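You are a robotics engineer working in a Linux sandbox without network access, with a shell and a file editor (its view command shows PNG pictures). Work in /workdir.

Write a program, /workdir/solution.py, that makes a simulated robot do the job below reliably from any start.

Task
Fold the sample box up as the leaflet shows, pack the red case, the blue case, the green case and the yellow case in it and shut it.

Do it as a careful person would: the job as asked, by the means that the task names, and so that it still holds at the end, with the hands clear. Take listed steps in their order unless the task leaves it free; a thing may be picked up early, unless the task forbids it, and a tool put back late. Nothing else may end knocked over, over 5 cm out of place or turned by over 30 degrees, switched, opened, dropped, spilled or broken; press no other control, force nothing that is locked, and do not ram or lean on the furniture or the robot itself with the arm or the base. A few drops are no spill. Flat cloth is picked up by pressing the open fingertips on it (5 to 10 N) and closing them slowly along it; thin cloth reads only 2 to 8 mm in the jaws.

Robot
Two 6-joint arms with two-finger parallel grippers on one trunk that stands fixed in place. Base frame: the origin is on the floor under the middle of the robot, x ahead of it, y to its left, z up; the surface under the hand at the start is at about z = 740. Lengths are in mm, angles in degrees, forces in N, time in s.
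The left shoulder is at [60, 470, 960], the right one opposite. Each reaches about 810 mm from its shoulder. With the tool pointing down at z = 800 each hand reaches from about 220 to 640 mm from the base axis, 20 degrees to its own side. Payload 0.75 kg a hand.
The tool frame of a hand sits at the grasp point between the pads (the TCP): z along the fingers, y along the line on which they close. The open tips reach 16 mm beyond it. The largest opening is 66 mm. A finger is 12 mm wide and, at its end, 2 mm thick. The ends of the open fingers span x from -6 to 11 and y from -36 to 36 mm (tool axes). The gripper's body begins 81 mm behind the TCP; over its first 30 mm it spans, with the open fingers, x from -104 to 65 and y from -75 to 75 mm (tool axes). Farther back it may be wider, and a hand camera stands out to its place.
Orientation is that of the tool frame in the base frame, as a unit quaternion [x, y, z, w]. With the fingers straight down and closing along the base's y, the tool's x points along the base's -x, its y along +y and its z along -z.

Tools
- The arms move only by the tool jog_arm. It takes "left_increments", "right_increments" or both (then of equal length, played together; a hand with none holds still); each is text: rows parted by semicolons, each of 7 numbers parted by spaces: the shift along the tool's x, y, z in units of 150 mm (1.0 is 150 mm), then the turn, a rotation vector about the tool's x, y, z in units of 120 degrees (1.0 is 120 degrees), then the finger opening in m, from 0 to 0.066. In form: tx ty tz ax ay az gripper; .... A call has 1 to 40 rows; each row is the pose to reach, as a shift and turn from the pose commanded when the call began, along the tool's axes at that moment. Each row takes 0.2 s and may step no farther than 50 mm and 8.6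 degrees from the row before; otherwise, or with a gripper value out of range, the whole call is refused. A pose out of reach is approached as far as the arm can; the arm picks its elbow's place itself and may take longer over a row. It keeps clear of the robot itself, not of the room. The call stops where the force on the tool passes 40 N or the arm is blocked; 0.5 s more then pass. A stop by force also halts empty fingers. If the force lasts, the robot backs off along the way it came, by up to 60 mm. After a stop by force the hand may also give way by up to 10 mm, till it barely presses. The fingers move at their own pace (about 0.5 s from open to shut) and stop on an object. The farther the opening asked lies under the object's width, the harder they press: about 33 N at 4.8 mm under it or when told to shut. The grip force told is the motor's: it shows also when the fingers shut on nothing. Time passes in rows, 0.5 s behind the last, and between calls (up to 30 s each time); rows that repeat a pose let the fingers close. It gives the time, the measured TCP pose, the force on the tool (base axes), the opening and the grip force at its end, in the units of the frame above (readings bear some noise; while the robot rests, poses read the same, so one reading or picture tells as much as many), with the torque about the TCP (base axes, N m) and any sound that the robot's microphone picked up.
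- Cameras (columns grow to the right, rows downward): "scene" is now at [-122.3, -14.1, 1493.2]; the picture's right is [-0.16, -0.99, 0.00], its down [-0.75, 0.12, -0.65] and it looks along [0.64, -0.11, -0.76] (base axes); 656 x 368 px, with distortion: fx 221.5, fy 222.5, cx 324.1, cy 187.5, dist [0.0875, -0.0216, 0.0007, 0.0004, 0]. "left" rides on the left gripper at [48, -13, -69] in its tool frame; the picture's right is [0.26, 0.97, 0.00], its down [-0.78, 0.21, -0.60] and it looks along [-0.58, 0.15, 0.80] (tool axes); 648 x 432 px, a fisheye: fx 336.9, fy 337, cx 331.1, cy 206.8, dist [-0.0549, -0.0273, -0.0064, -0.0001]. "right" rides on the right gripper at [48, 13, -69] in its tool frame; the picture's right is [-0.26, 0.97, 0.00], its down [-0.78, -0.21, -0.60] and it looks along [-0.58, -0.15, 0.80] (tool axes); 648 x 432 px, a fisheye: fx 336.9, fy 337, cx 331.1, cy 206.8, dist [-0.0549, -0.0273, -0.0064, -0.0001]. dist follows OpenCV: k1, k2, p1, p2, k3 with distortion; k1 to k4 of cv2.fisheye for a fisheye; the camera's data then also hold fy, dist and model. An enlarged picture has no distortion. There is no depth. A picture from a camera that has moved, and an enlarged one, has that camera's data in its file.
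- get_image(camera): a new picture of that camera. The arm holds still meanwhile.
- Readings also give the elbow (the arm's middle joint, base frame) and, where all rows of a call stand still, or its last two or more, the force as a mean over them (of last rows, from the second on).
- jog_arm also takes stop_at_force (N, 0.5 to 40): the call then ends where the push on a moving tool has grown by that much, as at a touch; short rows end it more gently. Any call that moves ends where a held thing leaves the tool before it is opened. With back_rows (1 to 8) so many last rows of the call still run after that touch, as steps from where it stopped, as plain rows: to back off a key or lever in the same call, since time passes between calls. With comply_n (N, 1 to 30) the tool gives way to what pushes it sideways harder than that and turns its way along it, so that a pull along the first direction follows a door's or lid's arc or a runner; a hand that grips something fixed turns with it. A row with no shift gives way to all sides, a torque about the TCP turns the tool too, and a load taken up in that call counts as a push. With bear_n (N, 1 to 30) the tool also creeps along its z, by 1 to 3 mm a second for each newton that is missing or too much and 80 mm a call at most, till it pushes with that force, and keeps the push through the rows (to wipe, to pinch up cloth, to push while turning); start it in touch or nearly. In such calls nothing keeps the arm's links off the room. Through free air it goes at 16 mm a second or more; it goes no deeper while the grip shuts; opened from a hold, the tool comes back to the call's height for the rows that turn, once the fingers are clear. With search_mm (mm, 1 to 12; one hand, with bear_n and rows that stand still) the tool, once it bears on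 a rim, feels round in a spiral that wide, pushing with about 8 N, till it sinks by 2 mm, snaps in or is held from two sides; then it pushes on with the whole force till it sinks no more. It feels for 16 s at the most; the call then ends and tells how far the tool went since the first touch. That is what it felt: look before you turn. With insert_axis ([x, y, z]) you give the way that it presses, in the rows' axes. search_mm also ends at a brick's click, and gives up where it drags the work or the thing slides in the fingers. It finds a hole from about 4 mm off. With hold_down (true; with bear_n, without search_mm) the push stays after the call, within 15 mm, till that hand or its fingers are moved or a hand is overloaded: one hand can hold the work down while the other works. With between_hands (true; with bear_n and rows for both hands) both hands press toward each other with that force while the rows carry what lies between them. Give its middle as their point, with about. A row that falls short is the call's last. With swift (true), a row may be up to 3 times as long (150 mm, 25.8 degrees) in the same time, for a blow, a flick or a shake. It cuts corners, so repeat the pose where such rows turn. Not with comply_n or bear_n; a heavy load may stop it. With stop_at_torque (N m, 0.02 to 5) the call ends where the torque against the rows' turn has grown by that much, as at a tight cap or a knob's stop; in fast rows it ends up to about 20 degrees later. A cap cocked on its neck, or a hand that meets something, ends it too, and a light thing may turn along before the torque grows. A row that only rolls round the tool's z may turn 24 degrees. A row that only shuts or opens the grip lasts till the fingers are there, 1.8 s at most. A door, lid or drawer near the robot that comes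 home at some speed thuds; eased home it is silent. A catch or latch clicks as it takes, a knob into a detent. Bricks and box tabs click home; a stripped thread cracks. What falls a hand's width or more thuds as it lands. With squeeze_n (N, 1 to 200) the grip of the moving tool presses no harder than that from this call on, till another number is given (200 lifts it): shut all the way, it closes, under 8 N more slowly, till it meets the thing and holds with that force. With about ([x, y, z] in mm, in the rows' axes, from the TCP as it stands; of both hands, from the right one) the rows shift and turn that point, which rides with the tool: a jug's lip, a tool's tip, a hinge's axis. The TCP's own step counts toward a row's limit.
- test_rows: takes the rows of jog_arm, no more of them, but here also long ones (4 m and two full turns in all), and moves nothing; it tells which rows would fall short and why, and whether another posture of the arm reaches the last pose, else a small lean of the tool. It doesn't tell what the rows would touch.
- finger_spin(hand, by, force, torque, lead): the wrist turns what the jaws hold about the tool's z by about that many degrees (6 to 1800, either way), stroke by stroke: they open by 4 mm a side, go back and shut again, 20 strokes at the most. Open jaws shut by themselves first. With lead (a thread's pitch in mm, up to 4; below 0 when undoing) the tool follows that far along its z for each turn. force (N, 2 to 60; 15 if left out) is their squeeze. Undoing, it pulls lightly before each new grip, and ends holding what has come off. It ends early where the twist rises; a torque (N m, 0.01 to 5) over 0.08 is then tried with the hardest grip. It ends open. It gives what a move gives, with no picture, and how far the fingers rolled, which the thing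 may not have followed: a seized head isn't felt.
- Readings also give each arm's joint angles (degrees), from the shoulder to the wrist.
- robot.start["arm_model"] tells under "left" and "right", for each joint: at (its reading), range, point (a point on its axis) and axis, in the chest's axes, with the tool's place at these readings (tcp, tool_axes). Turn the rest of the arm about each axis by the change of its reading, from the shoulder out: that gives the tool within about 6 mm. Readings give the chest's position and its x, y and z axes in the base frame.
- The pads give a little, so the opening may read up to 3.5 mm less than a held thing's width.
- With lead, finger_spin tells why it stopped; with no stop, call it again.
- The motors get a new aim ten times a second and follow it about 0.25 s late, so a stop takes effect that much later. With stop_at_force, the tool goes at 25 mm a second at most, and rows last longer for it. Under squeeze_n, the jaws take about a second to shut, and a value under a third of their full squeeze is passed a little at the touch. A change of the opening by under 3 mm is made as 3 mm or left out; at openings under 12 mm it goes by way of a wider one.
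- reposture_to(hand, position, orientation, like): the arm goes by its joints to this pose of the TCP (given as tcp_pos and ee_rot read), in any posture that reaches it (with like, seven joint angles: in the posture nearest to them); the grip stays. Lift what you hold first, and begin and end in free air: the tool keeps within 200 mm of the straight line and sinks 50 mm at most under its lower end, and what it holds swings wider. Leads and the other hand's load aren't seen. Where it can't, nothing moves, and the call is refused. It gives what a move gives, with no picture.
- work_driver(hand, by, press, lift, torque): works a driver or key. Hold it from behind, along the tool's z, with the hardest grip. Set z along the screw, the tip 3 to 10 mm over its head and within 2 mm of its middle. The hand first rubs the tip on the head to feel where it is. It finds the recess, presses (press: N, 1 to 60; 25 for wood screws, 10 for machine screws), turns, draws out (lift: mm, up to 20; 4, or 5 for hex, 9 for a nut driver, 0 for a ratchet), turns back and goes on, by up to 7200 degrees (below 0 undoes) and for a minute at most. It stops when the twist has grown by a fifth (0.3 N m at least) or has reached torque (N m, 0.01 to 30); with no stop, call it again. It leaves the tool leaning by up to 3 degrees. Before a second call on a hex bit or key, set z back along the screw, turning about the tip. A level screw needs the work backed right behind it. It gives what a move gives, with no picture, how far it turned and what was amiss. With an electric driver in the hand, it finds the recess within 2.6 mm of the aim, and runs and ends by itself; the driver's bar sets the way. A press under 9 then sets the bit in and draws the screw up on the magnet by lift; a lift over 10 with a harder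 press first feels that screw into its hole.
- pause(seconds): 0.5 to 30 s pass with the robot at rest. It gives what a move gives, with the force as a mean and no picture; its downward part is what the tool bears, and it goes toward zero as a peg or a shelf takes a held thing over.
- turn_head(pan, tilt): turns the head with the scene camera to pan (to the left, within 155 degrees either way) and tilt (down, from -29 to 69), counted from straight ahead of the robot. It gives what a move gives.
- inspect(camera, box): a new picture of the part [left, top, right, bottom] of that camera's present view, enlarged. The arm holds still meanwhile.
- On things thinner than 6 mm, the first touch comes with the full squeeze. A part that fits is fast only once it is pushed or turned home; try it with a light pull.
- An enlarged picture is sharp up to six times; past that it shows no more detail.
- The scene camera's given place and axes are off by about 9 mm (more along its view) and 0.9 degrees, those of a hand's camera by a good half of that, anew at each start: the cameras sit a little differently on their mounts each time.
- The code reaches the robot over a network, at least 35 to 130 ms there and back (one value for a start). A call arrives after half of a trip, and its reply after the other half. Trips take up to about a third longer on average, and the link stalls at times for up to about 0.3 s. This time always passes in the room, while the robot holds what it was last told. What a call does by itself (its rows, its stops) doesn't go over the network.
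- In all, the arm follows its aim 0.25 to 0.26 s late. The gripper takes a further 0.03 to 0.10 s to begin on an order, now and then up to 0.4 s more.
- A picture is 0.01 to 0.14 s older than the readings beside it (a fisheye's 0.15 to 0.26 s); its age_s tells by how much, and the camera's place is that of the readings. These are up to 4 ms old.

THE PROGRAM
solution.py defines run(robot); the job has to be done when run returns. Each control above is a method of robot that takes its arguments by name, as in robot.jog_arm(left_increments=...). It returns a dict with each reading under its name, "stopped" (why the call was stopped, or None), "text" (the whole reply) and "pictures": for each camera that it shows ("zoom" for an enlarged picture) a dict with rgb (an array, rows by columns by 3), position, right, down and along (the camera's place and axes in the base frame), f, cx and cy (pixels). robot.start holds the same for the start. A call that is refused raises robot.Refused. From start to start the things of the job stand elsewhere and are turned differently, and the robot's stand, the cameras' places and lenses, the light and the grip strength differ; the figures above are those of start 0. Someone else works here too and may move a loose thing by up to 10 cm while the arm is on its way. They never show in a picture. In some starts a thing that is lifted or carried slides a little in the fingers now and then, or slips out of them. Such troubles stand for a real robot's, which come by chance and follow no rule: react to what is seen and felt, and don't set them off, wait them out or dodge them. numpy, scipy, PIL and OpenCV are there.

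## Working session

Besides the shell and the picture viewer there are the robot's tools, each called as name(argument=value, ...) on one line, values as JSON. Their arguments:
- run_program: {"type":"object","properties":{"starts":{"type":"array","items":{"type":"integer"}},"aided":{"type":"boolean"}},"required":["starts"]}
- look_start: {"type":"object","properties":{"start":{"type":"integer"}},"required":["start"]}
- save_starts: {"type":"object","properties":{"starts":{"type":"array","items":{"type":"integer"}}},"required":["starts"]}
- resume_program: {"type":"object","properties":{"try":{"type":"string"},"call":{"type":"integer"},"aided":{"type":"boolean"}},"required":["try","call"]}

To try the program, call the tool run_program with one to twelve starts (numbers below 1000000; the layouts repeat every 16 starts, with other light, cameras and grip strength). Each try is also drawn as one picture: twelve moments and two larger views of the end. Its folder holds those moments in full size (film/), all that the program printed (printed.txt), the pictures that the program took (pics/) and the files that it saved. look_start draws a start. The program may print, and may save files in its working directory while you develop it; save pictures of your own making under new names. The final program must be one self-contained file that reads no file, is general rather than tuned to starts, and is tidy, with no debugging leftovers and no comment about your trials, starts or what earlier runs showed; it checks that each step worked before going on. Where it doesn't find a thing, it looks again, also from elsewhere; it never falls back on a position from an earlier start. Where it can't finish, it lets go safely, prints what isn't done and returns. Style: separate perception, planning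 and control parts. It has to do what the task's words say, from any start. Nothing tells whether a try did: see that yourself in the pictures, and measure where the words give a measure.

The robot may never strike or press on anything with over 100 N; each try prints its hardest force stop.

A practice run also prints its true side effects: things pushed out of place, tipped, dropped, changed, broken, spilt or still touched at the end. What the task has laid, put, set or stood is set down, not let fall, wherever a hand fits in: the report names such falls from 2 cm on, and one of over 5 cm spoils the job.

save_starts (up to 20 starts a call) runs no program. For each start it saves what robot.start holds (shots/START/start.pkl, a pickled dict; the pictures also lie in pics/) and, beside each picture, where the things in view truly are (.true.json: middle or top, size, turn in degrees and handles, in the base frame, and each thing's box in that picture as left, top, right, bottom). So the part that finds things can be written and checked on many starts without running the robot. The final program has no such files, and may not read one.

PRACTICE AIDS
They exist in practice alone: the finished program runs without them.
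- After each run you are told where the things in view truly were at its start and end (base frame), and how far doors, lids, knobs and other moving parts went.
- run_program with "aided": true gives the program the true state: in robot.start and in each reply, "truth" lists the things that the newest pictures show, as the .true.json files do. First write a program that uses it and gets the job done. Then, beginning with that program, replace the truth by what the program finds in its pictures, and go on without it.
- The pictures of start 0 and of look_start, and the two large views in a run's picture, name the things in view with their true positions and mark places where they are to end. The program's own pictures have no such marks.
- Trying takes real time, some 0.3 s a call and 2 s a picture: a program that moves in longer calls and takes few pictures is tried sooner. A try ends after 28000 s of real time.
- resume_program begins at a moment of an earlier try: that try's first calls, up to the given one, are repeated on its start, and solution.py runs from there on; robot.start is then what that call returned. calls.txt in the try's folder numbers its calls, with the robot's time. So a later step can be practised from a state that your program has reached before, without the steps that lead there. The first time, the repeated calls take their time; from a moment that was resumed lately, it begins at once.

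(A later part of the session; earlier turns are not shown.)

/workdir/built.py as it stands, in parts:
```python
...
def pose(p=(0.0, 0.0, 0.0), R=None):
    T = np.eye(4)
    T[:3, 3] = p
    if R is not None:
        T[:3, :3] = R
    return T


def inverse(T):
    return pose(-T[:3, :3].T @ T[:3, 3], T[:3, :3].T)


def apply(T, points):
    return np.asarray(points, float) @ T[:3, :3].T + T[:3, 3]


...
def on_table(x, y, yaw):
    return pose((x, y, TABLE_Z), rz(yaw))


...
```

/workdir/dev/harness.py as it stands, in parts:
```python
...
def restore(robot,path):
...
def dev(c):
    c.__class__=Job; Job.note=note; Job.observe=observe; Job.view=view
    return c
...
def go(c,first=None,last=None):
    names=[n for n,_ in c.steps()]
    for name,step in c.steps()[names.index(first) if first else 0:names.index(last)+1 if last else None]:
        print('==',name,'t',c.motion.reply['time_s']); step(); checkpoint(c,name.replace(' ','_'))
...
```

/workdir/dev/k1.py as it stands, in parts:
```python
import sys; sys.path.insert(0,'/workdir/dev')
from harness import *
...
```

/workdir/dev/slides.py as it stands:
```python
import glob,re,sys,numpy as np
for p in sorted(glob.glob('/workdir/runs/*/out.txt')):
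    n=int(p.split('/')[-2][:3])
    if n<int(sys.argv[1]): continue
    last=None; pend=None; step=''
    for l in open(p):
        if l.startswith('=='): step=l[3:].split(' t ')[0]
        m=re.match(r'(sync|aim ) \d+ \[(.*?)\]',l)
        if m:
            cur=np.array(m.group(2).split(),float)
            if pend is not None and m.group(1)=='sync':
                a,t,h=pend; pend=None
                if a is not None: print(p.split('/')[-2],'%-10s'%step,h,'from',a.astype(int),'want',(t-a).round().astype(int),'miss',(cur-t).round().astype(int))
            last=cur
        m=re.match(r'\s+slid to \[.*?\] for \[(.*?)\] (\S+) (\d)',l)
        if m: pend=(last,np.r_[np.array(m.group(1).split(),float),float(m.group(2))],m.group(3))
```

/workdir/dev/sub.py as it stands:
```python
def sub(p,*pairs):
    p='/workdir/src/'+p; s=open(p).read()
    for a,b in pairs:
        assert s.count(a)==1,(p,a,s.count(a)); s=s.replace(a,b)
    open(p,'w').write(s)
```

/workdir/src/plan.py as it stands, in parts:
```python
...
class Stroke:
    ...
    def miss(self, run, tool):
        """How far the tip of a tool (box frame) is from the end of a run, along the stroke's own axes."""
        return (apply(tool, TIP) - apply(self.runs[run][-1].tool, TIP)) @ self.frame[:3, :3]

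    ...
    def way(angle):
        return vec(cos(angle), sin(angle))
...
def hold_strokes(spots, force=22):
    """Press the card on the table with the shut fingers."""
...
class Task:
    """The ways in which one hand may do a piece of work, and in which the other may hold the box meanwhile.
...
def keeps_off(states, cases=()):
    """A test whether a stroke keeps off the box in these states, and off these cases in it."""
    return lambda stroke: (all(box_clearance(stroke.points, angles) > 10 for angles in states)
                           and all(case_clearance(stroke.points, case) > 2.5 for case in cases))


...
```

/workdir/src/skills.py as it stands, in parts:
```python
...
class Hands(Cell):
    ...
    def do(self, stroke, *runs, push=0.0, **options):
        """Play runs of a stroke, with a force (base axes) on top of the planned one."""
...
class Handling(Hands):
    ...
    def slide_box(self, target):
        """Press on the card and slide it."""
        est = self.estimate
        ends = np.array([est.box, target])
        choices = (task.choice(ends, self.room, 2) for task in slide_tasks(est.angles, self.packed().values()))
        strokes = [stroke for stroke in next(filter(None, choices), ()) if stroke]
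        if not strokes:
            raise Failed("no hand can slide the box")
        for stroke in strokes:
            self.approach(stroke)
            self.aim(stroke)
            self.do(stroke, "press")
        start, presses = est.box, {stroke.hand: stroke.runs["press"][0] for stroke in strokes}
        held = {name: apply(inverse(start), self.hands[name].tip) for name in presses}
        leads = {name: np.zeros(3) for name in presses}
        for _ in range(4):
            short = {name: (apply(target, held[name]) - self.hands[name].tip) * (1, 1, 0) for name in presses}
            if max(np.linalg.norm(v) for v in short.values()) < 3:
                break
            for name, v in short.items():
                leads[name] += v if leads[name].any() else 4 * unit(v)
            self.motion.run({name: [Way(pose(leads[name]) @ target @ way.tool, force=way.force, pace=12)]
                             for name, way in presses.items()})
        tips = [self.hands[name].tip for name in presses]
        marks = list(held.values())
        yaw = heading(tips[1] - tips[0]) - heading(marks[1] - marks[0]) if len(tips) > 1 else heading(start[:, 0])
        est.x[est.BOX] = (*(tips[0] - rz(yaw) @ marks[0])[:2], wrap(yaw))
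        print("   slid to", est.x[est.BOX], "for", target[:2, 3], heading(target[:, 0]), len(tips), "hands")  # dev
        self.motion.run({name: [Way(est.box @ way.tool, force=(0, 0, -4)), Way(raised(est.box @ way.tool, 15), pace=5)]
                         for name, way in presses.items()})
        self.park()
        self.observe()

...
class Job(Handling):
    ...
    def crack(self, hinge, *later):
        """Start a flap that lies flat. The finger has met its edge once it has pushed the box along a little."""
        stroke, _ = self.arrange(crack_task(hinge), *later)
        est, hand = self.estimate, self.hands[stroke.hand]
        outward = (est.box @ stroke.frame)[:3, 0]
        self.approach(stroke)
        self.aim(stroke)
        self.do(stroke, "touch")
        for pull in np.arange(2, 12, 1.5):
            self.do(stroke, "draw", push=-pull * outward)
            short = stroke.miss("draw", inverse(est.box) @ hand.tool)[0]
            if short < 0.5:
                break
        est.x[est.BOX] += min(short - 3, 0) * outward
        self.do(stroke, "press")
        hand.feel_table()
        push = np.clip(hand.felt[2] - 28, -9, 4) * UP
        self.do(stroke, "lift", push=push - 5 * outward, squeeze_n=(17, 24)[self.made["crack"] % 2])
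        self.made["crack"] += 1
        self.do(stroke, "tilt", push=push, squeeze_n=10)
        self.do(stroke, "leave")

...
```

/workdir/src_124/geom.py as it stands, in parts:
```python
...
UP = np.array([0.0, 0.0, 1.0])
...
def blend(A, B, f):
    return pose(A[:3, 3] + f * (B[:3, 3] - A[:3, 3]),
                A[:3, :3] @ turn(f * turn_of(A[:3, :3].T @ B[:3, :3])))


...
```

```bash
cd /workdir; grep -n "sync 700" runs/124_start66/out.txt; awk '/sync 700/{f=1} f{print; n++} n>48{exit}' runs/124_start66/out.txt | cut -c1-170; echo; python3 dev/slides.py 124 | head -70
```

```text
183:sync 700 [381.   8.  -2.] err [-0.2 -2.  -0.6]  
sync 700 [381.   8.  -2.] err [-0.2 -2.  -0.6]  
   l touch tip [11.5 -0.9  2.4] off [-0.2 -0.9  0.9] F [ 3.  -3.  11.1] w 66.0 0.6  
   l draw tip [11.  -0.3  1.7] off [ 9.4 -0.3  0.3] F [12.5 -4.1 17.6] w 66.0 1.4  
   l draw tip [10.9 -0.3  1.7] off [ 9.3 -0.3  0.3] F [16.4 -2.6 15.8] w 66.0 0.5  
   l draw tip [11.  -0.3  1.7] off [ 9.3 -0.3  0.3] F [16.6 -3.1 21.6] w 66.0 1.1  
   l draw tip [10.9 -0.4  1.7] off [ 9.2 -0.4  0.3] F [16.3 -4.6 20.9] w 66.0 1.5  
   l draw tip [10.9 -0.4  1.7] off [ 9.2 -0.4  0.3] F [18.5 -4.7 22.6] w 66.0 1.7  
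   l draw tip [10.9 -0.2  1.7] off [ 9.2 -0.2  0.2] F [20.2 -2.7 20.7] w 66.0 1.1  
   l draw tip [10.7 -0.2  1.7] off [ 9.1 -0.2  0.3] F [22.3 -4.5 25.3] w 66.0 1.2  
   l press tip [11.1 -0.7  2. ] off [ 6.5 -0.7  0.5] F [ 3.3 -2.3 36.6] w 65.8 0.0  
   STOP stopped in row 2 (left hand): the force on the tool passed its limit at 41 N (the readings are from after the stop); the commanded pose is now the measured one
sync 731 [382.   8.  -2.] err [ 0.4 -2.  -0.4]  top:92/88 inner:85/92 wing-:2/0
   l touch tip [14.3 -2.5  1.8] off [ 2.7 -2.5  0.3] F [-0.4 -0.8 12.6] w 65.8 0.1  
   l draw tip [13.8 -1.5  1. ] off [12.2 -1.5 -0.5] F [13.6 -4.4 18.7] w 66.0 0.9  
   l draw tip [13.7 -1.4  0.9] off [12.1 -1.4 -0.6] F [16.8 -7.  23. ] w 66.0 0.5  
   l draw tip [13.7 -1.4  0.8] off [12.  -1.4 -0.7] F [18.1 -7.1 26.8] w 66.0 1.3  
   l draw tip [13.6 -1.4  0.8] off [12.  -1.4 -0.7] F [21.6 -6.5 27.8] w 66.0 0.9  
   l draw tip [13.6 -1.4  0.8] off [11.9 -1.4 -0.7] F [20.4 -4.6 26.6] w 66.0 1.4  
   l draw tip [13.6 -1.4  0.8] off [11.9 -1.4 -0.7] F [21.4 -4.3 25.3] w 66.0 1.4  
   l draw tip [13.5 -1.4  0.8] off [11.8 -1.4 -0.7] F [23.7 -5.9 26.2] w 66.0 1.2  
   l press tip [13.8 -1.8  0.9] off [ 9.2 -1.8 -0.6] F [ 4.  -3.5 34.9] w 66.0 0.3  
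   STOP stopped in row 2 (left hand): the force on the tool passed its limit at 41 N (the readings are from after the stop); the commanded pose is now the measured one
sync 760 [382.   9.  -2.] err [ 0.4 -1.6 -0.4]  wing-:2/0
   l touch tip [13.  -2.6  1.7] off [ 1.4 -2.6  0.3] F [ 1.3 -1.2 13.8] w 66.0 0.0  
   l draw tip [12.6 -1.9  1.2] off [11.  -1.9 -0.3] F [12.  -3.9 15.1] w 66.0 0.1  
   l draw tip [12.5 -1.9  1.2] off [10.9 -1.9 -0.3] F [14.6 -6.  21.7] w 66.0 0.2  
   l draw tip [12.5 -1.9  1.1] off [10.9 -1.9 -0.4] F [16.7 -6.7 24.8] w 66.0 0.3  
   l draw tip [12.5 -1.8  1.1] off [10.8 -1.8 -0.4] F [17.7 -5.5 25.7] w 66.0 0.1  
   l draw tip [12.3 -1.8  1.1] off [10.7 -1.8 -0.4] F [19.5 -6.  24.2] w 66.0 0.2  
   l draw tip [12.3 -1.8  1.1] off [10.7 -1.8 -0.4] F [22.  -5.8 27.4] w 66.0 0.1  
   l draw tip [12.3 -1.8  1.1] off [10.7 -1.8 -0.4] F [22.3 -6.2 26.7] w 66.0 0.4  
   STOP stopped in row 5 (left hand): the force on the tool passed its limit at 43 N (the readings are from after the stop); the commanded pose is now the measured one
sync 791 [382.   8.  -2.] err [ 0.4 -2.  -0.4]  wing-:3/0
   l touch tip [12.5 -1.7  1.6] off [ 0.9 -1.7  0.2] F [ 4.4 -3.9 13.7] w 66.0 0.1  
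   l draw tip [12.2 -0.9  1.1] off [10.5 -0.9 -0.4] F [12.7 -5.  15.3] w 66.0 0.1  
   l draw tip [12.2 -0.9  1.1] off [10.6 -0.9 -0.4] F [13.9 -5.6 18.9] w 66.0 0.3  
   l draw tip [12.1 -0.9  1. ] off [10.5 -0.9 -0.5] F [15.1 -5.2 22.4] w 66.0 0.5  
   l draw tip [12.1 -0.9  1. ] off [10.4 -0.9 -0.5] F [15.4 -4.8 23.8] w 66.0 0.1  
   l draw tip [12.1 -0.9  1. ] off [10.4 -0.9 -0.5] F [17.1 -3.7 21.7] w 66.0 0.0  
   l draw tip [12.  -0.8  1. ] off [10.3 -0.8 -0.5] F [19.6 -3.  21.7] w 66.0 0.2  
   l draw tip [11.9 -0.8  1. ] off [10.3 -0.8 -0.5] F [24.1 -5.6 27.9] w 66.0 0.5  
   STOP stopped in row 5 (left hand): the force on the tool passed its limit at 42 N (the readings are from after the stop); the commanded pose is now the measured one
sync 819 [382.   8.  -2.] err [ 0.4 -2.  -0.4]  wing-:3/0
   l touch tip [11.8 -1.2  2.2] off [ 0.2 -1.2  0.7] F [ 1.6 -1.7 14. ] w 66.0 0.0  
   l draw tip [11.5 -0.8  1.4] off [ 9.9 -0.8 -0.1] F [11.2 -4.7 17.3] w 66.0 0.3  
   l draw tip [11.3 -0.8  1.3] off [ 9.7 -0.8 -0.2] F [14.3 -6.5 20. ] w 66.0 0.4  
   l draw tip [11.3 -0.8  1.2] off [ 9.7 -0.8 -0.3] F [17.1 -6.9 24.7] w 66.0 0.4  
   l draw tip [11.2 -0.8  1.2] off [ 9.6 -0.8 -0.3] F [17.7 -6.3 24.6] w 66.0 0.7  
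   l draw tip [11.2 -0.8  1.2] off [ 9.6 -0.8 -0.3] F [19.4 -4.4 24. ] w 66.0 0.2  

124_start64 side-      2 from [297  23  32] want [ 96 -43 -24] miss [-10  12  11]
124_start64 front ear+ 2 from [390  -5  21] want [-48 -15 -13] miss [36  9 11]
124_start64 front ear+ 2 from [378 -11  19] want [-36  -9 -11] miss [28  6  9]
124_start64 front ear+ 2 from [370 -14  17] want [-28  -6  -9] miss [22  3  7]
124_start64 front ear+ 2 from [365 -17  15] want [-22  -3  -7] miss [18  3  5]
124_start64 front ear+ 2 from [360 -17  13] want [-18  -3  -5] miss [14  2  4]
124_start64 front ear+ 2 from [357 -18  12] want [-14  -2  -4] miss [8 2 3]
124_start64 front ear+ 2 from [351 -18  11] want [-21  -2   0] miss [3 0 1]
124_start64 wing-      2 from [323  -4  12] want [94 14 -4] miss [-12   1   0]
124_start64 wing-      2 from [411   7   6] want [ -6 -42   0] miss [5 6 0]
124_start65 side-      2 from [331 -43 -39] want [ 74 -22  26] miss [-48  18 -16]
124_start65 side-      2 from [357 -47 -29] want [ 48 -18  16] miss [-35  11 -11]
124_start65 side-      2 from [370 -54 -24] want [ 35 -11  11] miss [-27   8  -8]
124_start65 back ear+  2 from [390 -57 -20] want [-72  37   7] miss [14 -6 -3]
124_start65 back ear+  2 from [332 -27 -16] want [-14  37   0] miss [ 6 -5  0]
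124_start65 front ear- 2 from [323   3 -16] want [ 70 -23   0] miss [-12   5  -3]
124_start65 wing+      2 from [408 -12 -23] want [-53   7  10] miss [19 -4 -6]
124_start65 wing+      2 from [374  -9 -19] want [-19   4   6] miss [ 8 -1 -3]
124_start66 side+      2 from [444 -20  16] want [-102  -15  -20] miss [38  3 10]
124_start66 side+      2 from [380 -32   6] want [-38  -3 -10] miss [26  0  8]
124_start66 side+      2 from [369 -35   4] want [-26   0  -8] miss [16  0  5]
124_start66 side-      2 from [345 -36  -2] want [60  1  6] miss [-13   0  -3]
124_start66 back ear+  2 from [393 -31   1] want [-38  26   0] miss [15 -8  1]
124_start66 wing-      2 from [366   4   1] want [14  6 -5] miss [ 1 -2  2]
124_start67 side-      2 from [320 -65  13] want [85  0 -8] miss [-8  3  4]
124_start67 back ear+  2 from [402 -58  10] want [-84   8  -5] miss [18 -2  3]
124_start67 back ear-  2 from [333 -52   9] want [ 47   2 -12] miss [-1  1  4]
124_start67 wing+      2 from [388 -40   1] want [-33 -25   0] miss [10  5  2]
124_start68 side-      2 from [325 -91   0] want [92 -4  0] miss [-12   3   1]
124_start68 back ear+  2 from [425 -87   3] want [-58  82   0] miss [ 16 -16   1]
124_start68 back ear+  2 from [384 -21   4] want [-16  16   0] miss [ 8 -4  1]
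124_start68 wing-      2 from [376   5   5] want [  4   5 -12] miss [ 5 -1  5]
124_start69 side-      2 from [ 336 -160   30] want [ 56   5 -22] miss [-4 -1 12]
124_start69 back ear+  2 from [ 398 -150   21] want [-68 100 -14] miss [ 16 -16   4]
124_start69 back ear-  2 from [347 -68  12] want [33  3 -4] miss [-1  1  2]
124_start69 wing-      2 from [379 -44   9] want [38 54  0] miss [-2 -8  1]
124_start69 wing-      2 from [423  -3   6] want [ -18 -107    0] miss [ 6 14  2]
124_start70 side+      2 from [ 409 -122   12] want [-16  -3  -7] miss [10 -2  5]
124_start70 back ear+  2 from [ 401 -125    9] want [-84  60   0] miss [ 16 -11   0]
124_start70 back ear-  2 from [333 -78   9] want [47 28  0] miss [-2 -2 -1]
124_start70 wing-      2 from [367 -47   8] want [50 -3  0] miss [-6  2  0]
124_start71 side-      2 from [343 -92   1] want [50 12  9] miss [-12  -1  -4]
124_start71 back ear+  2 from [381 -80   6] want [-51  45  -4] miss [ 16 -11   2]
124_start71 back ear-  2 from [345 -48   4] want [ 10  -2 -10] miss [ 4 -1  4]
124_start71 wing-      2 from [333 -25  -3] want [47  5  0] miss [-8  0 -1]
```

```bash
cd /workdir; cat > /tmp/e.py <<'EOF'
import sys; sys.path.insert(0,'/workdir/dev')
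from sub import sub
sub('skills.py',
("""        for pull in np.arange(2, 12, 1.5):
            self.do(stroke, "draw", push=-pull * outward)
            short = stroke.miss("draw", inverse(est.box) @ hand.tool)[0]
            if short < 0.5:
                break
""","""        ease = 0.0
        for pull in np.arange(2, 12, 1.5):
            self.do(stroke, "draw", push=ease * UP - pull * outward)
            short = stroke.miss("draw", inverse(est.box) @ hand.tool)[0]
            if short < 0.5:
                break
            ease += 0.7 * max(hand.felt[2] - 13, 0)
"""))
EOF
python3 /tmp/e.py
cat > solution.py <<'EOF'
import sys; sys.path.insert(0,'/workdir/dev')
from harness import *
@guarded
def run(robot):
    c=dev(restore(robot,'124_start66/cp_700.pkl')); c.made=collections.Counter()
    go(c,'wing-','wing-')
EOF
```

```text
(no output)
```

resume_program(try="124_start66", call=700, aided=true)

```text
start 66: the program ran to its end; ended at 1301 s after 59 calls; force stops 0; side effects: none; picture: runs/128_start66/film.png
truly, at the start (base frame, mm): sample box middle [483.0, -17.0, 741.0], turned 19.0 degrees; red case middle [450.0, -264.0, 749.0], turned 104.0 degrees; sample box inside top [483.0, -15.0, 743.0], turned 19.0 degrees; blue case middle [598.0, -248.0, 749.0], turned -10.0 degrees; green case middle [405.0, 351.0, 749.0], turned 118.0 degrees; yellow case middle [551.0, 347.0, 749.0], turned -27.0 degrees; sample box left front ear middle [409.0, -150.0, 741.0], turned to -0.0 degrees (shut 90.0, open 0.0); sample box left side middle [375.0, -54.0, 741.0], turned to 0.0 degrees (shut 90.0, open 0.0); sample box front wall middle [516.0, -111.0, 741.0], turned to -0.0 degrees (shut 90.0, open 0.0); sample box wall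 top middle [524.0, -135.0, 741.0], turned to -0.0 degrees (shut 90.0, open 0.0); sample box inner wall middle [533.0, -159.0, 741.0], turned to 0.0 degrees (shut 90.0, open 0.0); sample box left back ear middle [343.0, 39.0, 741.0], turned to 0.0 degrees (shut 90.0, open 0.0); sample box left lid wing middle [321.0, 134.0, 741.0], turned to 0.0 degrees (shut 90.0, open 0.0); sample box back wall middle [451.0, 77.0, 741.0], turned to -0.0 degrees (shut 90.0, open 0.0); sample box lid middle [420.0, 166.0, 741.0], turned to 0.0 degrees (shut 90.0, open 0.0); sample box lid flap middle [390.0, 250.0, 741.0], turned to 0.0 degrees (shut 90.0, open 0.0)
truly, at the end (base frame, mm): sample box middle [380.0, 0.0, 741.0], turned -5.0 degrees; red case middle [413.0, -31.0, 752.0], turned 85.0 degrees; sample box inside top [380.0, 2.0, 743.0], turned -5.0 degrees; blue case middle [337.0, -25.0, 752.0], turned -5.0 degrees; green case middle [415.0, 25.0, 752.0], turned 85.0 degrees; yellow case middle [341.0, 33.0, 752.0], turned -95.0 degrees; sample box lid flap middle [406.0, 282.0, 742.0], turned to 0.5 degrees (shut 90.0, open 0.0); sample box left lid wing middle [313.0, 203.0, 759.0], turned to 95.1 degrees (shut 90.0, open 0.0); sample box lid middle [398.0, 192.0, 741.0], turned to -0.0 degrees (shut 90.0, open 0.0); sample box right lid wing middle [502.0, 186.0, 742.0], turned to 0.6 degrees (shut 90.0, open 0.0); sample box left back ear middle [321.0, 78.0, 764.0], turned to 92.3 degrees (shut 90.0, open 0.0); sample box wall top middle [373.0, -73.0, 787.0], turned to 87.4 degrees (shut 90.0, open 0.0); sample box back wall middle [389.0, 99.0, 741.0], turned to 0.0 degrees (shut 90.0, open 0.0); sample box front wall middle [373.0, -76.0, 764.0], turned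 to 89.4 degrees (shut 90.0, open 0.0); sample box left front ear middle [310.0, -67.0, 764.0], turned to 89.6 degrees (shut 90.0, open 0.0); sample box inner wall middle [373.0, -69.0, 765.0], turned to 91.7 degrees (shut 90.0, open 0.0)
truly, parts that move: sample box left front ear turns from 90 (shut) to 0 (open) degrees: -0 at the start, -21.8 to 141.3 on the way, 89.6 at the end; sample box left side turns from 90 (shut) to 0 (open) degrees: 0 at the start, 0 to 145.8 on the way, 89 at the end; sample box front wall turns from 90 (shut) to 0 (open) degrees: -0 at the start, -0.2 to 90.6 on the way, 89.4 at the end; sample box wall top turns from 90 (shut) to 0 (open) degrees: -0 at the start, -0 to 89.8 on the way, 87.4 at the end; sample box inner wall turns from 90 (shut) to 0 (open) degrees: 0 at the start, 0 to 117.6 on the way, 91.7 at the end; sample box left back ear turns from 90 (shut) to 0 (open) degrees: 0 at the start, -22.2 to 157.6 on the way, 92.3 at the end; sample box left lid wing turns from 90 (shut) to 0 (open) degrees: 0 at the start, 0 to 160.8 on the way, 95.1 at the end; sample box back wall turns from 90 (shut) to 0 (open) degrees: -0 at the start, -0.1 to 0.3 on the way, 0 at the end
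```

```bash
cd /workdir; cut -c1-170 runs/128_start66/out.txt
```

```text
== wing- t 1189.7
   l touch tip [11.1  0.2  2.5] off [-0.5  0.2  1.1] F [ 0.2 -2.3  5.7] w 65.8 0.1  
   l draw tip [10.6  0.3  1.5] off [9.  0.3 0.1] F [12.2 -1.4 13.3] w 66.0 1.9  
   l draw tip [10.6  0.3  1.5] off [8.9 0.3 0.1] F [14.6 -3.6 18.3] w 66.0 1.0  
   l draw tip [10.6  0.3  1.5] off [9.  0.3 0.1] F [16.5 -2.8 16.7] w 66.0 1.3  
   l draw tip [10.5  0.5  1.5] off [8.9 0.5 0.1] F [16.4 -1.3 15.6] w 66.0 1.0  
   l draw tip [7.3 1.4 2.4] off [5.7 1.4 0.9] F [ 3.9 -0.6 -0.6] w 65.8 0.1  
   l draw tip [-11.5   0.1   5.2] off [-13.1   0.1   3.8] F [ 1.3 -1.2 -1.5] w 65.8 0.3  
   l press tip [ 5.9 -1.7  1.8] off [ 1.3 -1.7  0.3] F [-2.8  2.5 22.3] w 65.0 0.0  
   l lift tip [ 6.3 -2.   9.1] off [-0.1 -2.  -0. ] F [ 6.3 -2.3 26.8] w 55.5 16.0  
   l tilt tip [ 0.1 -2.  16.3] off [-0.  -2.  -0.1] F [ 2.5 -1.5 26.7] w 49.0 8.3  
   l leave tip [10.7  0.4 16.8] off [0.2 0.4 1.2] F [-1.5  0.8 -0.8] w 66.0 0.2  
sync 729 [386.   6.  -5.] err [ 1.3 -1.1 -0.6]  wing-:26/27
   r press tip [-2.5 96.   5.1] off [-2.5 -4.  -0.3] F [-0.1 -3.3 25. ] w 0.0 25.9  
   l fold tip [-54.4   0.2  11.3] off [ 0.6  0.2 -1.6] F [ 3.2 -0.2  4.5] w 66.0 0.0  
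   l press tip [-55.4   0.2   9.2] off [-0.3  0.2 -3.6] F [3.5 0.8 5.1] w 66.0 0.1  
   l leave tip [-18.5   0.6  49.6] off [0.3 0.6 1.1] F [ 0.1 -0.2 -0.8] w 66.0 0.0  
   r leave tip [-2.6 96.9 15.1] off [-2.6 -3.1 -5.2] F [ 0.3  0.1 -1.2] w 0.0 26.0  
sync 759 [386.   5.  -5.] err [ 0.5 -1.3 -0.6]  wing-:94/95
CHECKPOINT wing- call 759
CHECKPOINT end call 759
```

```bash
cd /workdir; cat > /tmp/e.py <<'EOF'
import sys; sys.path.insert(0,'/workdir/dev')
from sub import sub
sub('skills.py',
("""            ease += 0.7 * max(hand.felt[2] - 13, 0)
""","""            ease = max(ease + 0.7 * (hand.felt[2] - 13), 0)
"""),
("""                             for name, way in presses.items()})
        tips = [""","""                             for name, way in presses.items()})
            print("   slide", [(n, self.hands[n].felt, leads[n], self.hands[n].tip[2]) for n in presses])  # dev
        tips = ["""))
EOF
python3 /tmp/e.py
awk '/sync 279/{f=1} f{print; n++} n>24{exit}' runs/124_start64/out.txt | cut -c1-170
cat > solution.py <<'EOF'
import sys; sys.path.insert(0,'/workdir/dev')
from harness import *
import plan, skills
def tasks(force):
    def f(angles,cases):
        clear = keeps_off([angles], cases)
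        on_floor = [stroke for stroke in hold_strokes([(0, -30), (0, 30)], force) if clear(stroke)]
        return [Task(on_floor, hold_strokes([(0, 190), (0, 230), (0, 150)], force), clear, gap=35), Task(on_floor)]
    return f
@guarded
def run(robot):
    c=dev(restore(robot,'124_start64/cp_279.pkl')); c.made=collections.Counter()
    for force in (12,20,20):
        skills.slide_tasks=tasks(force)
        x=c.estimate.x[c.estimate.BOX].copy()
        print('force',force,x)
        c.slide_box(on_table(*(x+vec(-25,-5,-6))))
EOF
```

```text
sync 279 [378. -11.  19.] err [-0.7  0.2 -0.6]  
   r press tip [ -2.1 -31.1   1.9] off [-2.1 -1.1 -0.9] F [-1.  -1.8 10.8] w 0.9 0.1  
   l press tip [ -0.4 191.    2.9] off [-0.4  1.   0.1] F [-0.2  0.9 14. ] w 0.0 0.1  
   slid to [341.1 -23.1   7.3] for [342.5 -20. ] 7.74 2 hands
sync 309 [370. -14.  17.] err [-1.1  0.3 -0.5]  
   r press tip [ -2.7 -32.1   1.7] off [-2.7 -2.1 -1.1] F [-0.5 -1.7 12.4] w 0.0 0.0  
   l press tip [ -1.  192.1   2.9] off [-1.   2.1  0.1] F [-1.7  2.  11.7] w 0.0 0.1  
   slid to [343.6 -22.2   8.1] for [342.5 -20. ] 7.74 2 hands
sync 339 [365. -17.  15.] err [ 0.  -0.3 -0.5]  
   r press tip [ -2.4 -31.4   1.8] off [-2.4 -1.4 -1. ] F [-1.4 -2.6 13.5] w 0.7 0.1  
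   l press tip [ -1.  191.4   3.1] off [-1.   1.4  0.3] F [ 0.2  3.2 17.9] w 0.0 0.0  
   slid to [339.3 -23.    7. ] for [342.5 -20. ] 7.74 2 hands
sync 370 [360. -17.  13.] err [ 0.7 -0.6  0.1]  
   r press tip [ -3.1 -32.    2. ] off [-3.1 -2.  -0.8] F [-1.1 -1.4 14.5] w 0.7 0.0  
   l press tip [ -0.7 191.5   3. ] off [-0.7  1.5  0.2] F [-2.3  1.4 17.2] w 0.2 0.0  
   slid to [347.  -23.8   9. ] for [342.5 -20. ] 7.74 2 hands
sync 397 [357. -18.  12.] err [-0.5  0.8 -0.9]  
   r press tip [ -3.1 -32.1   1.9] off [-3.1 -2.1 -0.9] F [-2.2 -2.4 15.7] w 0.0 0.0  
   l press tip [ -0.5 191.3   3.1] off [-0.5  1.3  0.3] F [ 1.2  1.8 13.9] w 0.0 0.0  
   slid to [342.8 -22.7   8. ] for [342.5 -20. ] 7.74 2 hands
sync 428 [351. -18.  11.] err [-0.7  0.9 -0.1]  
   r press tip [ -2.  -31.6   2. ] off [-2.  -1.6 -0.8] F [-0.3 -0.9 14.3] w 0.0 0.1  
   l press tip [ -0.5 191.3   3. ] off [-0.5  1.3  0.2] F [ 0.1  3.1 16.4] w 0.9 0.1  
   slid to [329.6 -22.7  11.1] for [330. -20.] 11.18 2 hands
sync 454 [333. -20.  12.] err [-1.   0.8 -0.3]  
```

resume_program(try="124_start64", call=279, aided=true)

```text
start 64: the program ran to its end; ended at 586 s after 85 calls; force stops 0; side effects: none; picture: runs/129_start64/film.png
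truly, at the start (base frame, mm): sample box middle [300.0, 25.0, 741.0], turned 32.0 degrees; red case middle [375.0, -298.0, 749.0], turned -1.0 degrees; sample box inside top [299.0, 26.0, 743.0], turned 32.0 degrees; blue case middle [406.0, -189.0, 749.0], turned 119.0 degrees; green case middle [337.0, 344.0, 749.0], turned 80.0 degrees; yellow case middle [562.0, 287.0, 749.0], turned -151.0 degrees; sample box right back ear middle [344.0, 169.0, 741.0], turned to 0.0 degrees (shut 90.0, open 0.0); sample box right side middle [397.0, 86.0, 741.0], turned to 0.0 degrees (shut 90.0, open 0.0); sample box right lid wing middle [283.0, 246.0, 741.0], turned to 0.0 degrees (shut 90.0, open 0.0); sample box back wall middle [247.0, 109.0, 741.0], turned to -0.0 degrees (shut 90.0, open 0.0); sample box lid middle [197.0, 188.0, 741.0], turned to -0.0 degrees (shut 90.0, open 0.0); sample box left front ear middle [258.0, -122.0, 741.0], turned to -0.0 degrees (shut 90.0, open 0.0); sample box front wall middle [353.0, -59.0, 741.0], turned to -0.0 degrees (shut 90.0, open 0.0); sample box left side middle [204.0, -36.0, 741.0], turned to 0.0 degrees (shut 90.0, open 0.0); sample box right front ear middle [451.0, 0.0, 741.0], turned to -0.0 degrees (shut 90.0, open 0.0); sample box wall top middle [367.0, -81.0, 741.0], turned to -0.0 degrees (shut 90.0, open 0.0)
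truly, at the end (base frame, mm): sample box middle [339.0, -22.0, 742.0], turned 14.0 degrees; red case middle [375.0, -298.0, 749.0], turned -1.0 degrees; sample box inside top [339.0, -20.0, 743.0], turned 14.0 degrees; blue case middle [372.0, -385.0, 749.0], turned 90.0 degrees; green case middle [337.0, 344.0, 749.0], turned 80.0 degrees; yellow case middle [562.0, 287.0, 749.0], turned -151.0 degrees; sample box lid flap middle [272.0, 253.0, 742.0], turned to 0.6 degrees (shut 90.0, open 0.0); sample box right lid wing middle [394.0, 194.0, 742.0], turned to 0.9 degrees (shut 90.0, open 0.0); sample box lid middle [293.0, 166.0, 742.0], turned to 0.0 degrees (shut 90.0, open 0.0); sample box left front ear middle [263.0, -144.0, 762.0], turned to -13.8 degrees (shut 90.0, open 0.0); sample box inner wall middle [375.0, -168.0, 742.0], turned to -0.0 degrees (shut 90.0, open 0.0); sample box wall top middle [369.0, -143.0, 742.0], turned to 0.6 degrees (shut 90.0, open 0.0); sample box left lid wing middle [192.0, 144.0, 742.0], turned to 0.7 degrees (shut 90.0, open 0.0); sample box front wall middle [363.0, -118.0, 742.0], turned to 0.2 degrees (shut 90.0, open 0.0); sample box back wall middle [316.0, 75.0, 742.0], turned to -0.0 degrees (shut 90.0, open 0.0); sample box right back ear middle [390.0, 66.0, 768.0], turned to 89.3 degrees (shut 90.0, open 0.0)
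truly, parts that move: sample box right back ear turns from 90 (shut) to 0 (open) degrees: 0 at the start, -18.4 to 152.5 on the way, 89.3 at the end; sample box right side turns from 90 (shut) to 0 (open) degrees: 0 at the start, -0.1 to 144.4 on the way, 79.7 at the end; sample box right lid wing turns from 90 (shut) to 0 (open) degrees: 0 at the start, 0 to 1.1 on the way, 0.9 at the end; sample box back wall turns from 90 (shut) to 0 (open) degrees: -0 at the start, -0.4 to 0.3 on the way, -0 at the end; sample box lid turns from 90 (shut) to 0 (open) degrees: -0 at the start, -0.3 to 0.1 on the way, 0 at the end; sample box left front ear turns from 90 (shut) to 0 (open) degrees: -0 at the start, -30.8 to 0.9 on the way, -13.8 at the end; sample box front wall turns from 90 (shut) to 0 (open) degrees: -0 at the start, -0.1 to 0.2 on the way, 0.2 at the end; sample box left side turns from 90 (shut) to 0 (open) degrees: 0 at the start, 0 to 147.3 on the way, 78.5 at the end
```

```bash
cd /workdir; cut -c1-230 runs/129_start64/out.txt
```

```text
force 12 [377.9 -11.4  18.7]
   r press tip [ -1.  -31.4   2.2] off [-1.  -1.4 -0.6] F [-0.1 -0.4 13.2] w 0.9 0.0  
   l press tip [  0.2 192.1   3.1] off [0.2 2.1 0.3] F [-0.1  3.  13.8] w 0.0 0.1  
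   slide [('right', array([4.7, 2.5, 5.5]), array([-3.9, -0.9,  0. ]), np.float64(741.8898143902949)), ('left', array([ 4.7, -1.9,  6.6]), array([-4. , -0.4,  0. ]), np.float64(743.2720769216496))]
   slide [('right', array([ 6.3,  0.6, 11.2]), array([-9.9,  1.8,  0. ]), np.float64(742.1187249791898)), ('left', array([ 5.6, -1. ,  9.9]), array([-6.3, -0.2,  0. ]), np.float64(743.2961762919836))]
   slide [('right', array([ 8. , -0.2, 12.1]), array([-15.6,   4.8,   0. ]), np.float64(742.0224735018168)), ('left', array([ 6. , -0.8, 12.5]), array([-8.5, -0.1,  0. ]), np.float64(743.3050723166419))]
   slide [('right', array([ 7.8, -1.4, 10.8]), array([-21.2,   7.8,   0. ]), np.float64(741.6820381405375)), ('left', array([ 5. ,  0.5, 12.5]), array([-10.5,  -0. ,   0. ]), np.float64(743.4237954711335))]
   slid to [354.7 -19.   13.1] for [352.9 -16.4] 12.67 2 hands
sync 307 [366. -14.  17.] err [ 0.1 -0.1 -0.1]  
force 20 [365.7 -13.7  17.2]
   r press tip [ -2.7 -32.9   1.8] off [-2.7 -2.9 -1. ] F [-1.3 -2.5 19.2] w 0.0 25.4  
   l press tip [ -1.1 193.8   3.1] off [-1.1  3.8  0.3] F [-0.6  4.5 22.5] w 0.2 0.1  
   slide [('right', array([ 7.1,  4.3, 10.5]), array([-3.9, -0.8,  0. ]), np.float64(741.9194594472366)), ('left', array([ 3.8, -0.5, 11.2]), array([-4. , -0.5,  0. ]), np.float64(743.2691815857238))]
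   slide [('right', array([7.9, 1.6, 9.3]), array([-15.6,   1.6,   0. ]), np.float64(741.8134764522927)), ('left', array([ 5.9, -0.9, 17.3]), array([-8.4,  0.5,  0. ]), np.float64(743.3275572791231))]
   slide [('right', array([ 5.9,  0.1, 15.8]), array([-19.9,   5.9,   0. ]), np.float64(741.8180260143747)), ('left', array([ 6.5, -2. , 14.8]), array([-11.5,   1.6,   0. ]), np.float64(743.3848035987147))]
   slide [('right', array([ 5.8, -5.6, 14.5]), array([-22.7,  10. ,   0. ]), np.float64(741.9876246847336)), ('left', array([ 6.6, -3. , 13.3]), array([-13.1,   2.4,   0. ]), np.float64(743.2913426648697))]
   slid to [342.3 -22.3  11.3] for [340.7 -18.7] 11.2 2 hands
sync 337 [354. -17.  15.] err [-0.7  0.2 -0.2]  
force 20 [353.9 -17.4  15.1]
   r press tip [ -2.  -32.    1.9] off [-2.  -2.  -0.9] F [-0.6 -0.4 18.1] w 0.0 0.0  
   l press tip [ -0.5 192.9   2.9] off [-0.5  2.9  0.1] F [-1.1  4.8 24.4] w 0.0 0.1  
   slide [('right', array([6. , 3.2, 9.6]), array([-3.9, -0.8,  0. ]), np.float64(741.9830132327661)), ('left', array([ 4.8, -1.9, 10.3]), array([-3.9, -0.8,  0. ]), np.float64(743.1650024941424))]
   slide [('right', array([ 8.3,  2.5, 13.9]), array([-12.6,   3.4,   0. ]), np.float64(741.899579262112)), ('left', array([ 5.4,  0.2, 15.9]), array([-7.6, -0.6,  0. ]), np.float64(743.1249979133063))]
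   slide [('right', array([ 7.6, -2.5, 15.3]), array([-20.9,   7.8,   0. ]), np.float64(741.9964538552573)), ('left', array([ 6.1, -1.3, 14.8]), array([-11.2,  -0.4,   0. ]), np.float64(743.2582876457928))]
   slide [('right', array([ 8.5, -2.4, 13.5]), array([-25.7,  11.6,   0. ]), np.float64(741.5861201798255)), ('left', array([ 5.3,  2.6, 17.5]), array([-13. ,  -0.6,   0. ]), np.float64(743.2675610534535))]
   slid to [330.9 -26.2   9.3] for [328.9 -22.4] 9.1 2 hands
sync 364 [343. -21.  14.] err [-0.9 -0.2 -0.7]  
CHECKPOINT end call 364
```

```bash
cd /workdir; cat > /tmp/e.py <<'EOF'
import sys; sys.path.insert(0,'/workdir/dev')
from sub import sub
sub('skills.py',
("""        leads = {name: np.zeros(3) for name in presses}
""","""        leads = {name: np.zeros(3) for name in presses}
        ways = {name: np.linalg.norm(apply(target, held[name]) - self.hands[name].tip) for name in presses}
        forces = {name: -(6 + 16 * (ways[name] / max(ways.values())) ** 2) * UP for name in presses}
        self.motion.run({name: [Way(self.hands[name].goal, force=forces[name], rest=1)] for name in presses})
"""),
("""Way(pose(leads[name]) @ target @ way.tool, force=way.force, pace=12)]""","""Way(pose(leads[name]) @ target @ way.tool, force=forces[name], pace=12)]"""),
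('''"""Press on the card and slide it."""''','''"""Press on the card and slide it. The hand that it turns about presses lightly, so as not to brake it."""'''))
EOF
python3 /tmp/e.py
cat > solution.py <<'EOF'
import sys; sys.path.insert(0,'/workdir/dev')
from harness import *
@guarded
def run(robot):
    c=dev(restore(robot,'124_start64/cp_279.pkl')); c.made=collections.Counter()
    for d in ((-25,-5,-6),(-25,-5,-6),(30,0,-12),(0,10,10)):
        x=c.estimate.x[c.estimate.BOX].copy()
        print('from',x,d)
        c.slide_box(on_table(*(x+vec(*d))))
EOF
```

```text
(no output)
```

resume_program(try="124_start64", call=279, aided=true)

```text
start 64: the program ran to its end; ended at 569 s after 68 calls; force stops 1, the hardest at 40 N; side effects: flat box is still touched; flat box lid is still touched; picture: runs/130_start64/film.png
truly, at the start (base frame, mm): sample box middle [300.0, 25.0, 741.0], turned 32.0 degrees; red case middle [375.0, -298.0, 749.0], turned -1.0 degrees; sample box inside top [299.0, 26.0, 743.0], turned 32.0 degrees; blue case middle [406.0, -189.0, 749.0], turned 119.0 degrees; green case middle [337.0, 344.0, 749.0], turned 80.0 degrees; yellow case middle [562.0, 287.0, 749.0], turned -151.0 degrees; sample box right back ear middle [344.0, 169.0, 741.0], turned to 0.0 degrees (shut 90.0, open 0.0); sample box right side middle [397.0, 86.0, 741.0], turned to 0.0 degrees (shut 90.0, open 0.0); sample box right lid wing middle [283.0, 246.0, 741.0], turned to 0.0 degrees (shut 90.0, open 0.0); sample box back wall middle [247.0, 109.0, 741.0], turned to -0.0 degrees (shut 90.0, open 0.0); sample box lid middle [197.0, 188.0, 741.0], turned to -0.0 degrees (shut 90.0, open 0.0); sample box left front ear middle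 [258.0, -122.0, 741.0], turned to -0.0 degrees (shut 90.0, open 0.0); sample box front wall middle [353.0, -59.0, 741.0], turned to -0.0 degrees (shut 90.0, open 0.0); sample box left side middle [204.0, -36.0, 741.0], turned to 0.0 degrees (shut 90.0, open 0.0); sample box right front ear middle [451.0, 0.0, 741.0], turned to -0.0 degrees (shut 90.0, open 0.0); sample box wall top middle [367.0, -81.0, 741.0], turned to -0.0 degrees (shut 90.0, open 0.0)
truly, at the end (base frame, mm): sample box middle [367.0, -31.0, 741.0], turned 9.0 degrees; red case middle [375.0, -298.0, 749.0], turned -1.0 degrees; sample box inside top [367.0, -30.0, 743.0], turned 9.0 degrees; blue case middle [372.0, -385.0, 749.0], turned 90.0 degrees; green case middle [337.0, 344.0, 749.0], turned 80.0 degrees; yellow case middle [562.0, 287.0, 749.0], turned -151.0 degrees; sample box lid middle [336.0, 160.0, 741.0], turned to 0.0 degrees (shut 90.0, open 0.0); sample box front wall middle [383.0, -129.0, 742.0], turned to 0.2 degrees (shut 90.0, open 0.0); sample box back wall middle [351.0, 67.0, 741.0], turned to -0.0 degrees (shut 90.0, open 0.0); sample box left side middle [272.0, -47.0, 764.0], turned to 78.5 degrees (shut 90.0, open 0.0); sample box lid flap middle [322.0, 248.0, 742.0], turned to 0.7 degrees (shut 90.0, open 0.0); sample box wall top middle [387.0, -155.0, 742.0], turned to 0.6 degrees (shut 90.0, open 0.0); sample box right lid wing middle [438.0, 179.0, 742.0], turned to 0.9 degrees (shut 90.0, open 0.0); sample box right side middle [461.0, -16.0, 764.0], turned to 79.7 degrees (shut 90.0, open 0.0); sample box left lid wing middle [233.0, 146.0, 742.0], turned to 1.2 degrees (shut 90.0, open 0.0); sample box left back ear middle [285.0, 30.0, 769.0], turned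 to 90.0 degrees (shut 90.0, open 0.0)
truly, parts that move: sample box right back ear turns from 90 (shut) to 0 (open) degrees: 0 at the start, 0 to 89.4 on the way, 89.3 at the end; sample box right side turns from 90 (shut) to 0 (open) degrees: 0 at the start, 0 to 79.7 on the way, 79.7 at the end; sample box right lid wing turns from 90 (shut) to 0 (open) degrees: 0 at the start, 0 to 1 on the way, 0.9 at the end; sample box back wall turns from 90 (shut) to 0 (open) degrees: -0 at the start, -0 to 0.1 on the way, -0 at the end; sample box lid turns from 90 (shut) to 0 (open) degrees: -0 at the start, -0.1 to -0 on the way, 0 at the end; sample box left front ear turns from 90 (shut) to 0 (open) degrees: -0 at the start, -13.8 to -0 on the way, -13.8 at the end; sample box front wall turns from 90 (shut) to 0 (open) degrees: -0 at the start, -0 to 0.4 on the way, 0.2 at the end; sample box left side turns from 90 (shut) to 0 (open) degrees: 0 at the start, 0 to 78.5 on the way, 78.5 at the end
```

```bash
cd /workdir; sed 's/np.float64//g; s/array//g' runs/130_start64/out.txt | cut -c1-230
```

```text
from [377.9 -11.4  18.7] (-25, -5, -6)
   r press tip [ -1.3 -30.1   2. ] off [-1.3 -0.1 -0.8] F [-1.8 -0.2 13.6] w 0.9 0.1  
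   l press tip [ -1.  192.6   2.8] off [-1.   2.6  0. ] F [ 0.   1.7 15.1] w 0.0 0.1  
   slide [('right', ([ 6.8,  3.3, 11.6]), ([-3.9, -0.9,  0. ]), (742.2530015675698)), ('left', ([ 2.6, -1.7,  1.7]), ([-4. , -0.3,  0. ]), (743.2762770397396))]
   slide [('right', ([ 7.6,  2.3, 14.2]), ([-12. ,   2.9,   0. ]), (742.1706168921723)), ('left', ([ 2.2, -2.4,  2.2]), ([-3.2,  1.1,  0. ]), (743.2901319728419))]
   slide [('right', ([ 8.3, -0.2, 16.1]), ([-19.7,   7. ,   0. ]), (741.9510896767003)), ('left', ([ 0.8, -2. ,  2.1]), ([-2.3,  2.5,  0. ]), (743.1865828523131))]
   slide [('right', ([ 9. , -1.6, 15.4]), ([-27.,  11.,   0.]), (741.9112313477799)), ('left', ([ 0.7, -2. ,  4.1]), ([-1.2,  3.6,  0. ]), (743.2906367454796))]
   slid to [355.6 -20.   13.7] for [352.9 -16.4] 12.67 2 hands
sync 303 [363. -19.  16.] err [ 1.2 -1.  -0.6]  
from [362.8 -18.5  15.7] (-25, -5, -6)
   r press tip [ -2.  -31.9   2.1] off [-2.  -1.9 -0.7] F [-0.8 -0.9 11.7] w 0.0 25.9  
   l press tip [ -0.8 192.4   3.1] off [-0.8  2.4  0.3] F [-2.2  2.6 20.3] w 0.2 0.0  
   slide [('right', ([ 6.5,  3.9, 10.4]), ([-3.9, -0.9,  0. ]), (742.152698471683)), ('left', ([3.2, 0.3, 3.3]), ([-3.8, -1.3,  0. ]), (743.4321211644573))]
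   slide [('right', ([ 7.8,  1.9, 11.7]), ([-16.1,   2.3,   0. ]), (741.917590201962)), ('left', ([-2.2, -0.8,  4.2]), ([-2.4,  1.4,  0. ]), (743.0449322425582))]
   slide [('right', ([ 7.8,  0.6, 15.9]), ([-22. ,   6.9,   0. ]), (741.7311415704345)), ('left', ([ 0. , -3.1,  3.4]), ([-0.5,  3.7,  0. ]), (743.0470107090534))]
   slide [('right', ([ 6.2, -4.8, 17.2]), ([-26.1,  11.7,   0. ]), (741.7625881714513)), ('left', ([-0.7, -3.8,  2.4]), ([1.5, 5.9, 0. ]), (743.4448251476038))]
   slid to [339.9 -27.7  10.7] for [337.8 -23.5] 9.68 2 hands
sync 329 [345. -24.  13.] err [ 0.2  0.2 -0.6]  
from [344.7 -24.3  12.7] (30, 0, -12)
   r press tip [ -2.1 -31.2   2.2] off [-2.1 -1.2 -0.6] F [-3.1 -2.7 15.2] w 0.0 0.1  
   l press tip [ -0.5 191.7   2.9] off [-0.5  1.7  0.1] F [-1.7  1.  17.6] w 0.0 0.0  
Traceback (most recent call last):
  File "/workdir/dev/harness.py", line 56, in run
    try: f(robot)
         ~^^^^^^^
  File "solution.py", line 9, in run
    c.slide_box(on_table(*(x+vec(*d))))
    ~~~~~~~~~~~^^^^^^^^^^^^^^^^^^^^^^^^
  File "/workdir/src/skills.py", line 341, in slide_box
    self.motion.run({name: [Way(pose(leads[name]) @ target @ way.tool, force=forces[name], pace=12)]
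    ~~~~~~~~~~~~~~~^^^^^^^^^^^^^^^^^^^^^^^^^^^^^^^^^^^^^^^^^^^^^^^^^^^^^^^^^^^^^^^^^^^^^^^^^^^^^^^^^
  File "/workdir/src/control.py", line 170, in run
    self.play(poses, grips, options, carrying)
    ~~~~~~~~~^^^^^^^^^^^^^^^^^^^^^^^^^^^^^^^^^
  File "/workdir/src/control.py", line 204, in play
    self.halt(stopped)
    ~~~~~~~~~^^^^^^^^^
  File "/workdir/src/control.py", line 135, in halt
    raise Stopped(reason)
control.Stopped: stopped in row 6 (left hand): the force on the tool passed its limit at 40 N (the readings are from after the stop); the commanded pose is now the measured one

CHECKPOINT end call 347
```

```bash
cd /workdir; cat > /tmp/e.py <<'EOF'
import sys,re; sys.path.insert(0,'/workdir/dev')
p='/workdir/src/skills.py'; s=open(p).read()
a=s.index("        leads = {name: np.zeros(3) for name in presses}\n"); b=s.index("        tips = [self.hands[name].tip for name in presses]\n")
s=s[:a]+'''        lengths = {name: np.linalg.norm(apply(target, held[name]) - self.hands[name].tip) for name in presses}
        wanted = {name: 5 + 10 * (length / max(lengths.values())) ** 2 for name, length in lengths.items()}
        forces, leads = dict(wanted), {name: np.zeros(3) for name in presses}

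        def drag(box):
            self.motion.run({name: [Way(pose(leads[name]) @ box @ way.tool, force=-forces[name] * UP, pace=12)]
                             for name, way in presses.items()})
            for name in presses:
                forces[name] = np.clip(forces[name] + 0.6 * (wanted[name] - self.hands[name].felt[2]), 3, 24)
            print("   slide", [(n[0], self.hands[n].felt, round(float(forces[n]))) for n in presses])  # dev
        for f in np.linspace(0, 1, int(max(lengths.values()) / 20) + 2):
            drag(blend(start, target, f))
        for _ in range(3):
            short = {name: (apply(target, held[name]) - self.hands[name].tip) * (1, 1, 0) for name in presses}
            if max(np.linalg.norm(v) for v in short.values()) < 3:
                break
            leads = {name: leads[name] + v for name, v in short.items()}
            drag(target)
'''+s[b:]
open(p,'w').write(s)
EOF
python3 /tmp/e.py; grep -n "def blend" -A8 src/geom.py
```

```text
106:def blend(A, B, f):
107-    return pose(A[:3, 3] + f * (B[:3, 3] - A[:3, 3]),
108-                A[:3, :3] @ turn(f * turn_of(A[:3, :3].T @ B[:3, :3])))
109-
110-
111-def gap_between(A, B):
112-    """Distance and angle between two poses."""
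113-    D = inverse(A) @ B
114-    return np.linalg.norm(D[:3, 3]), np.linalg.norm(turn_of(D))
```

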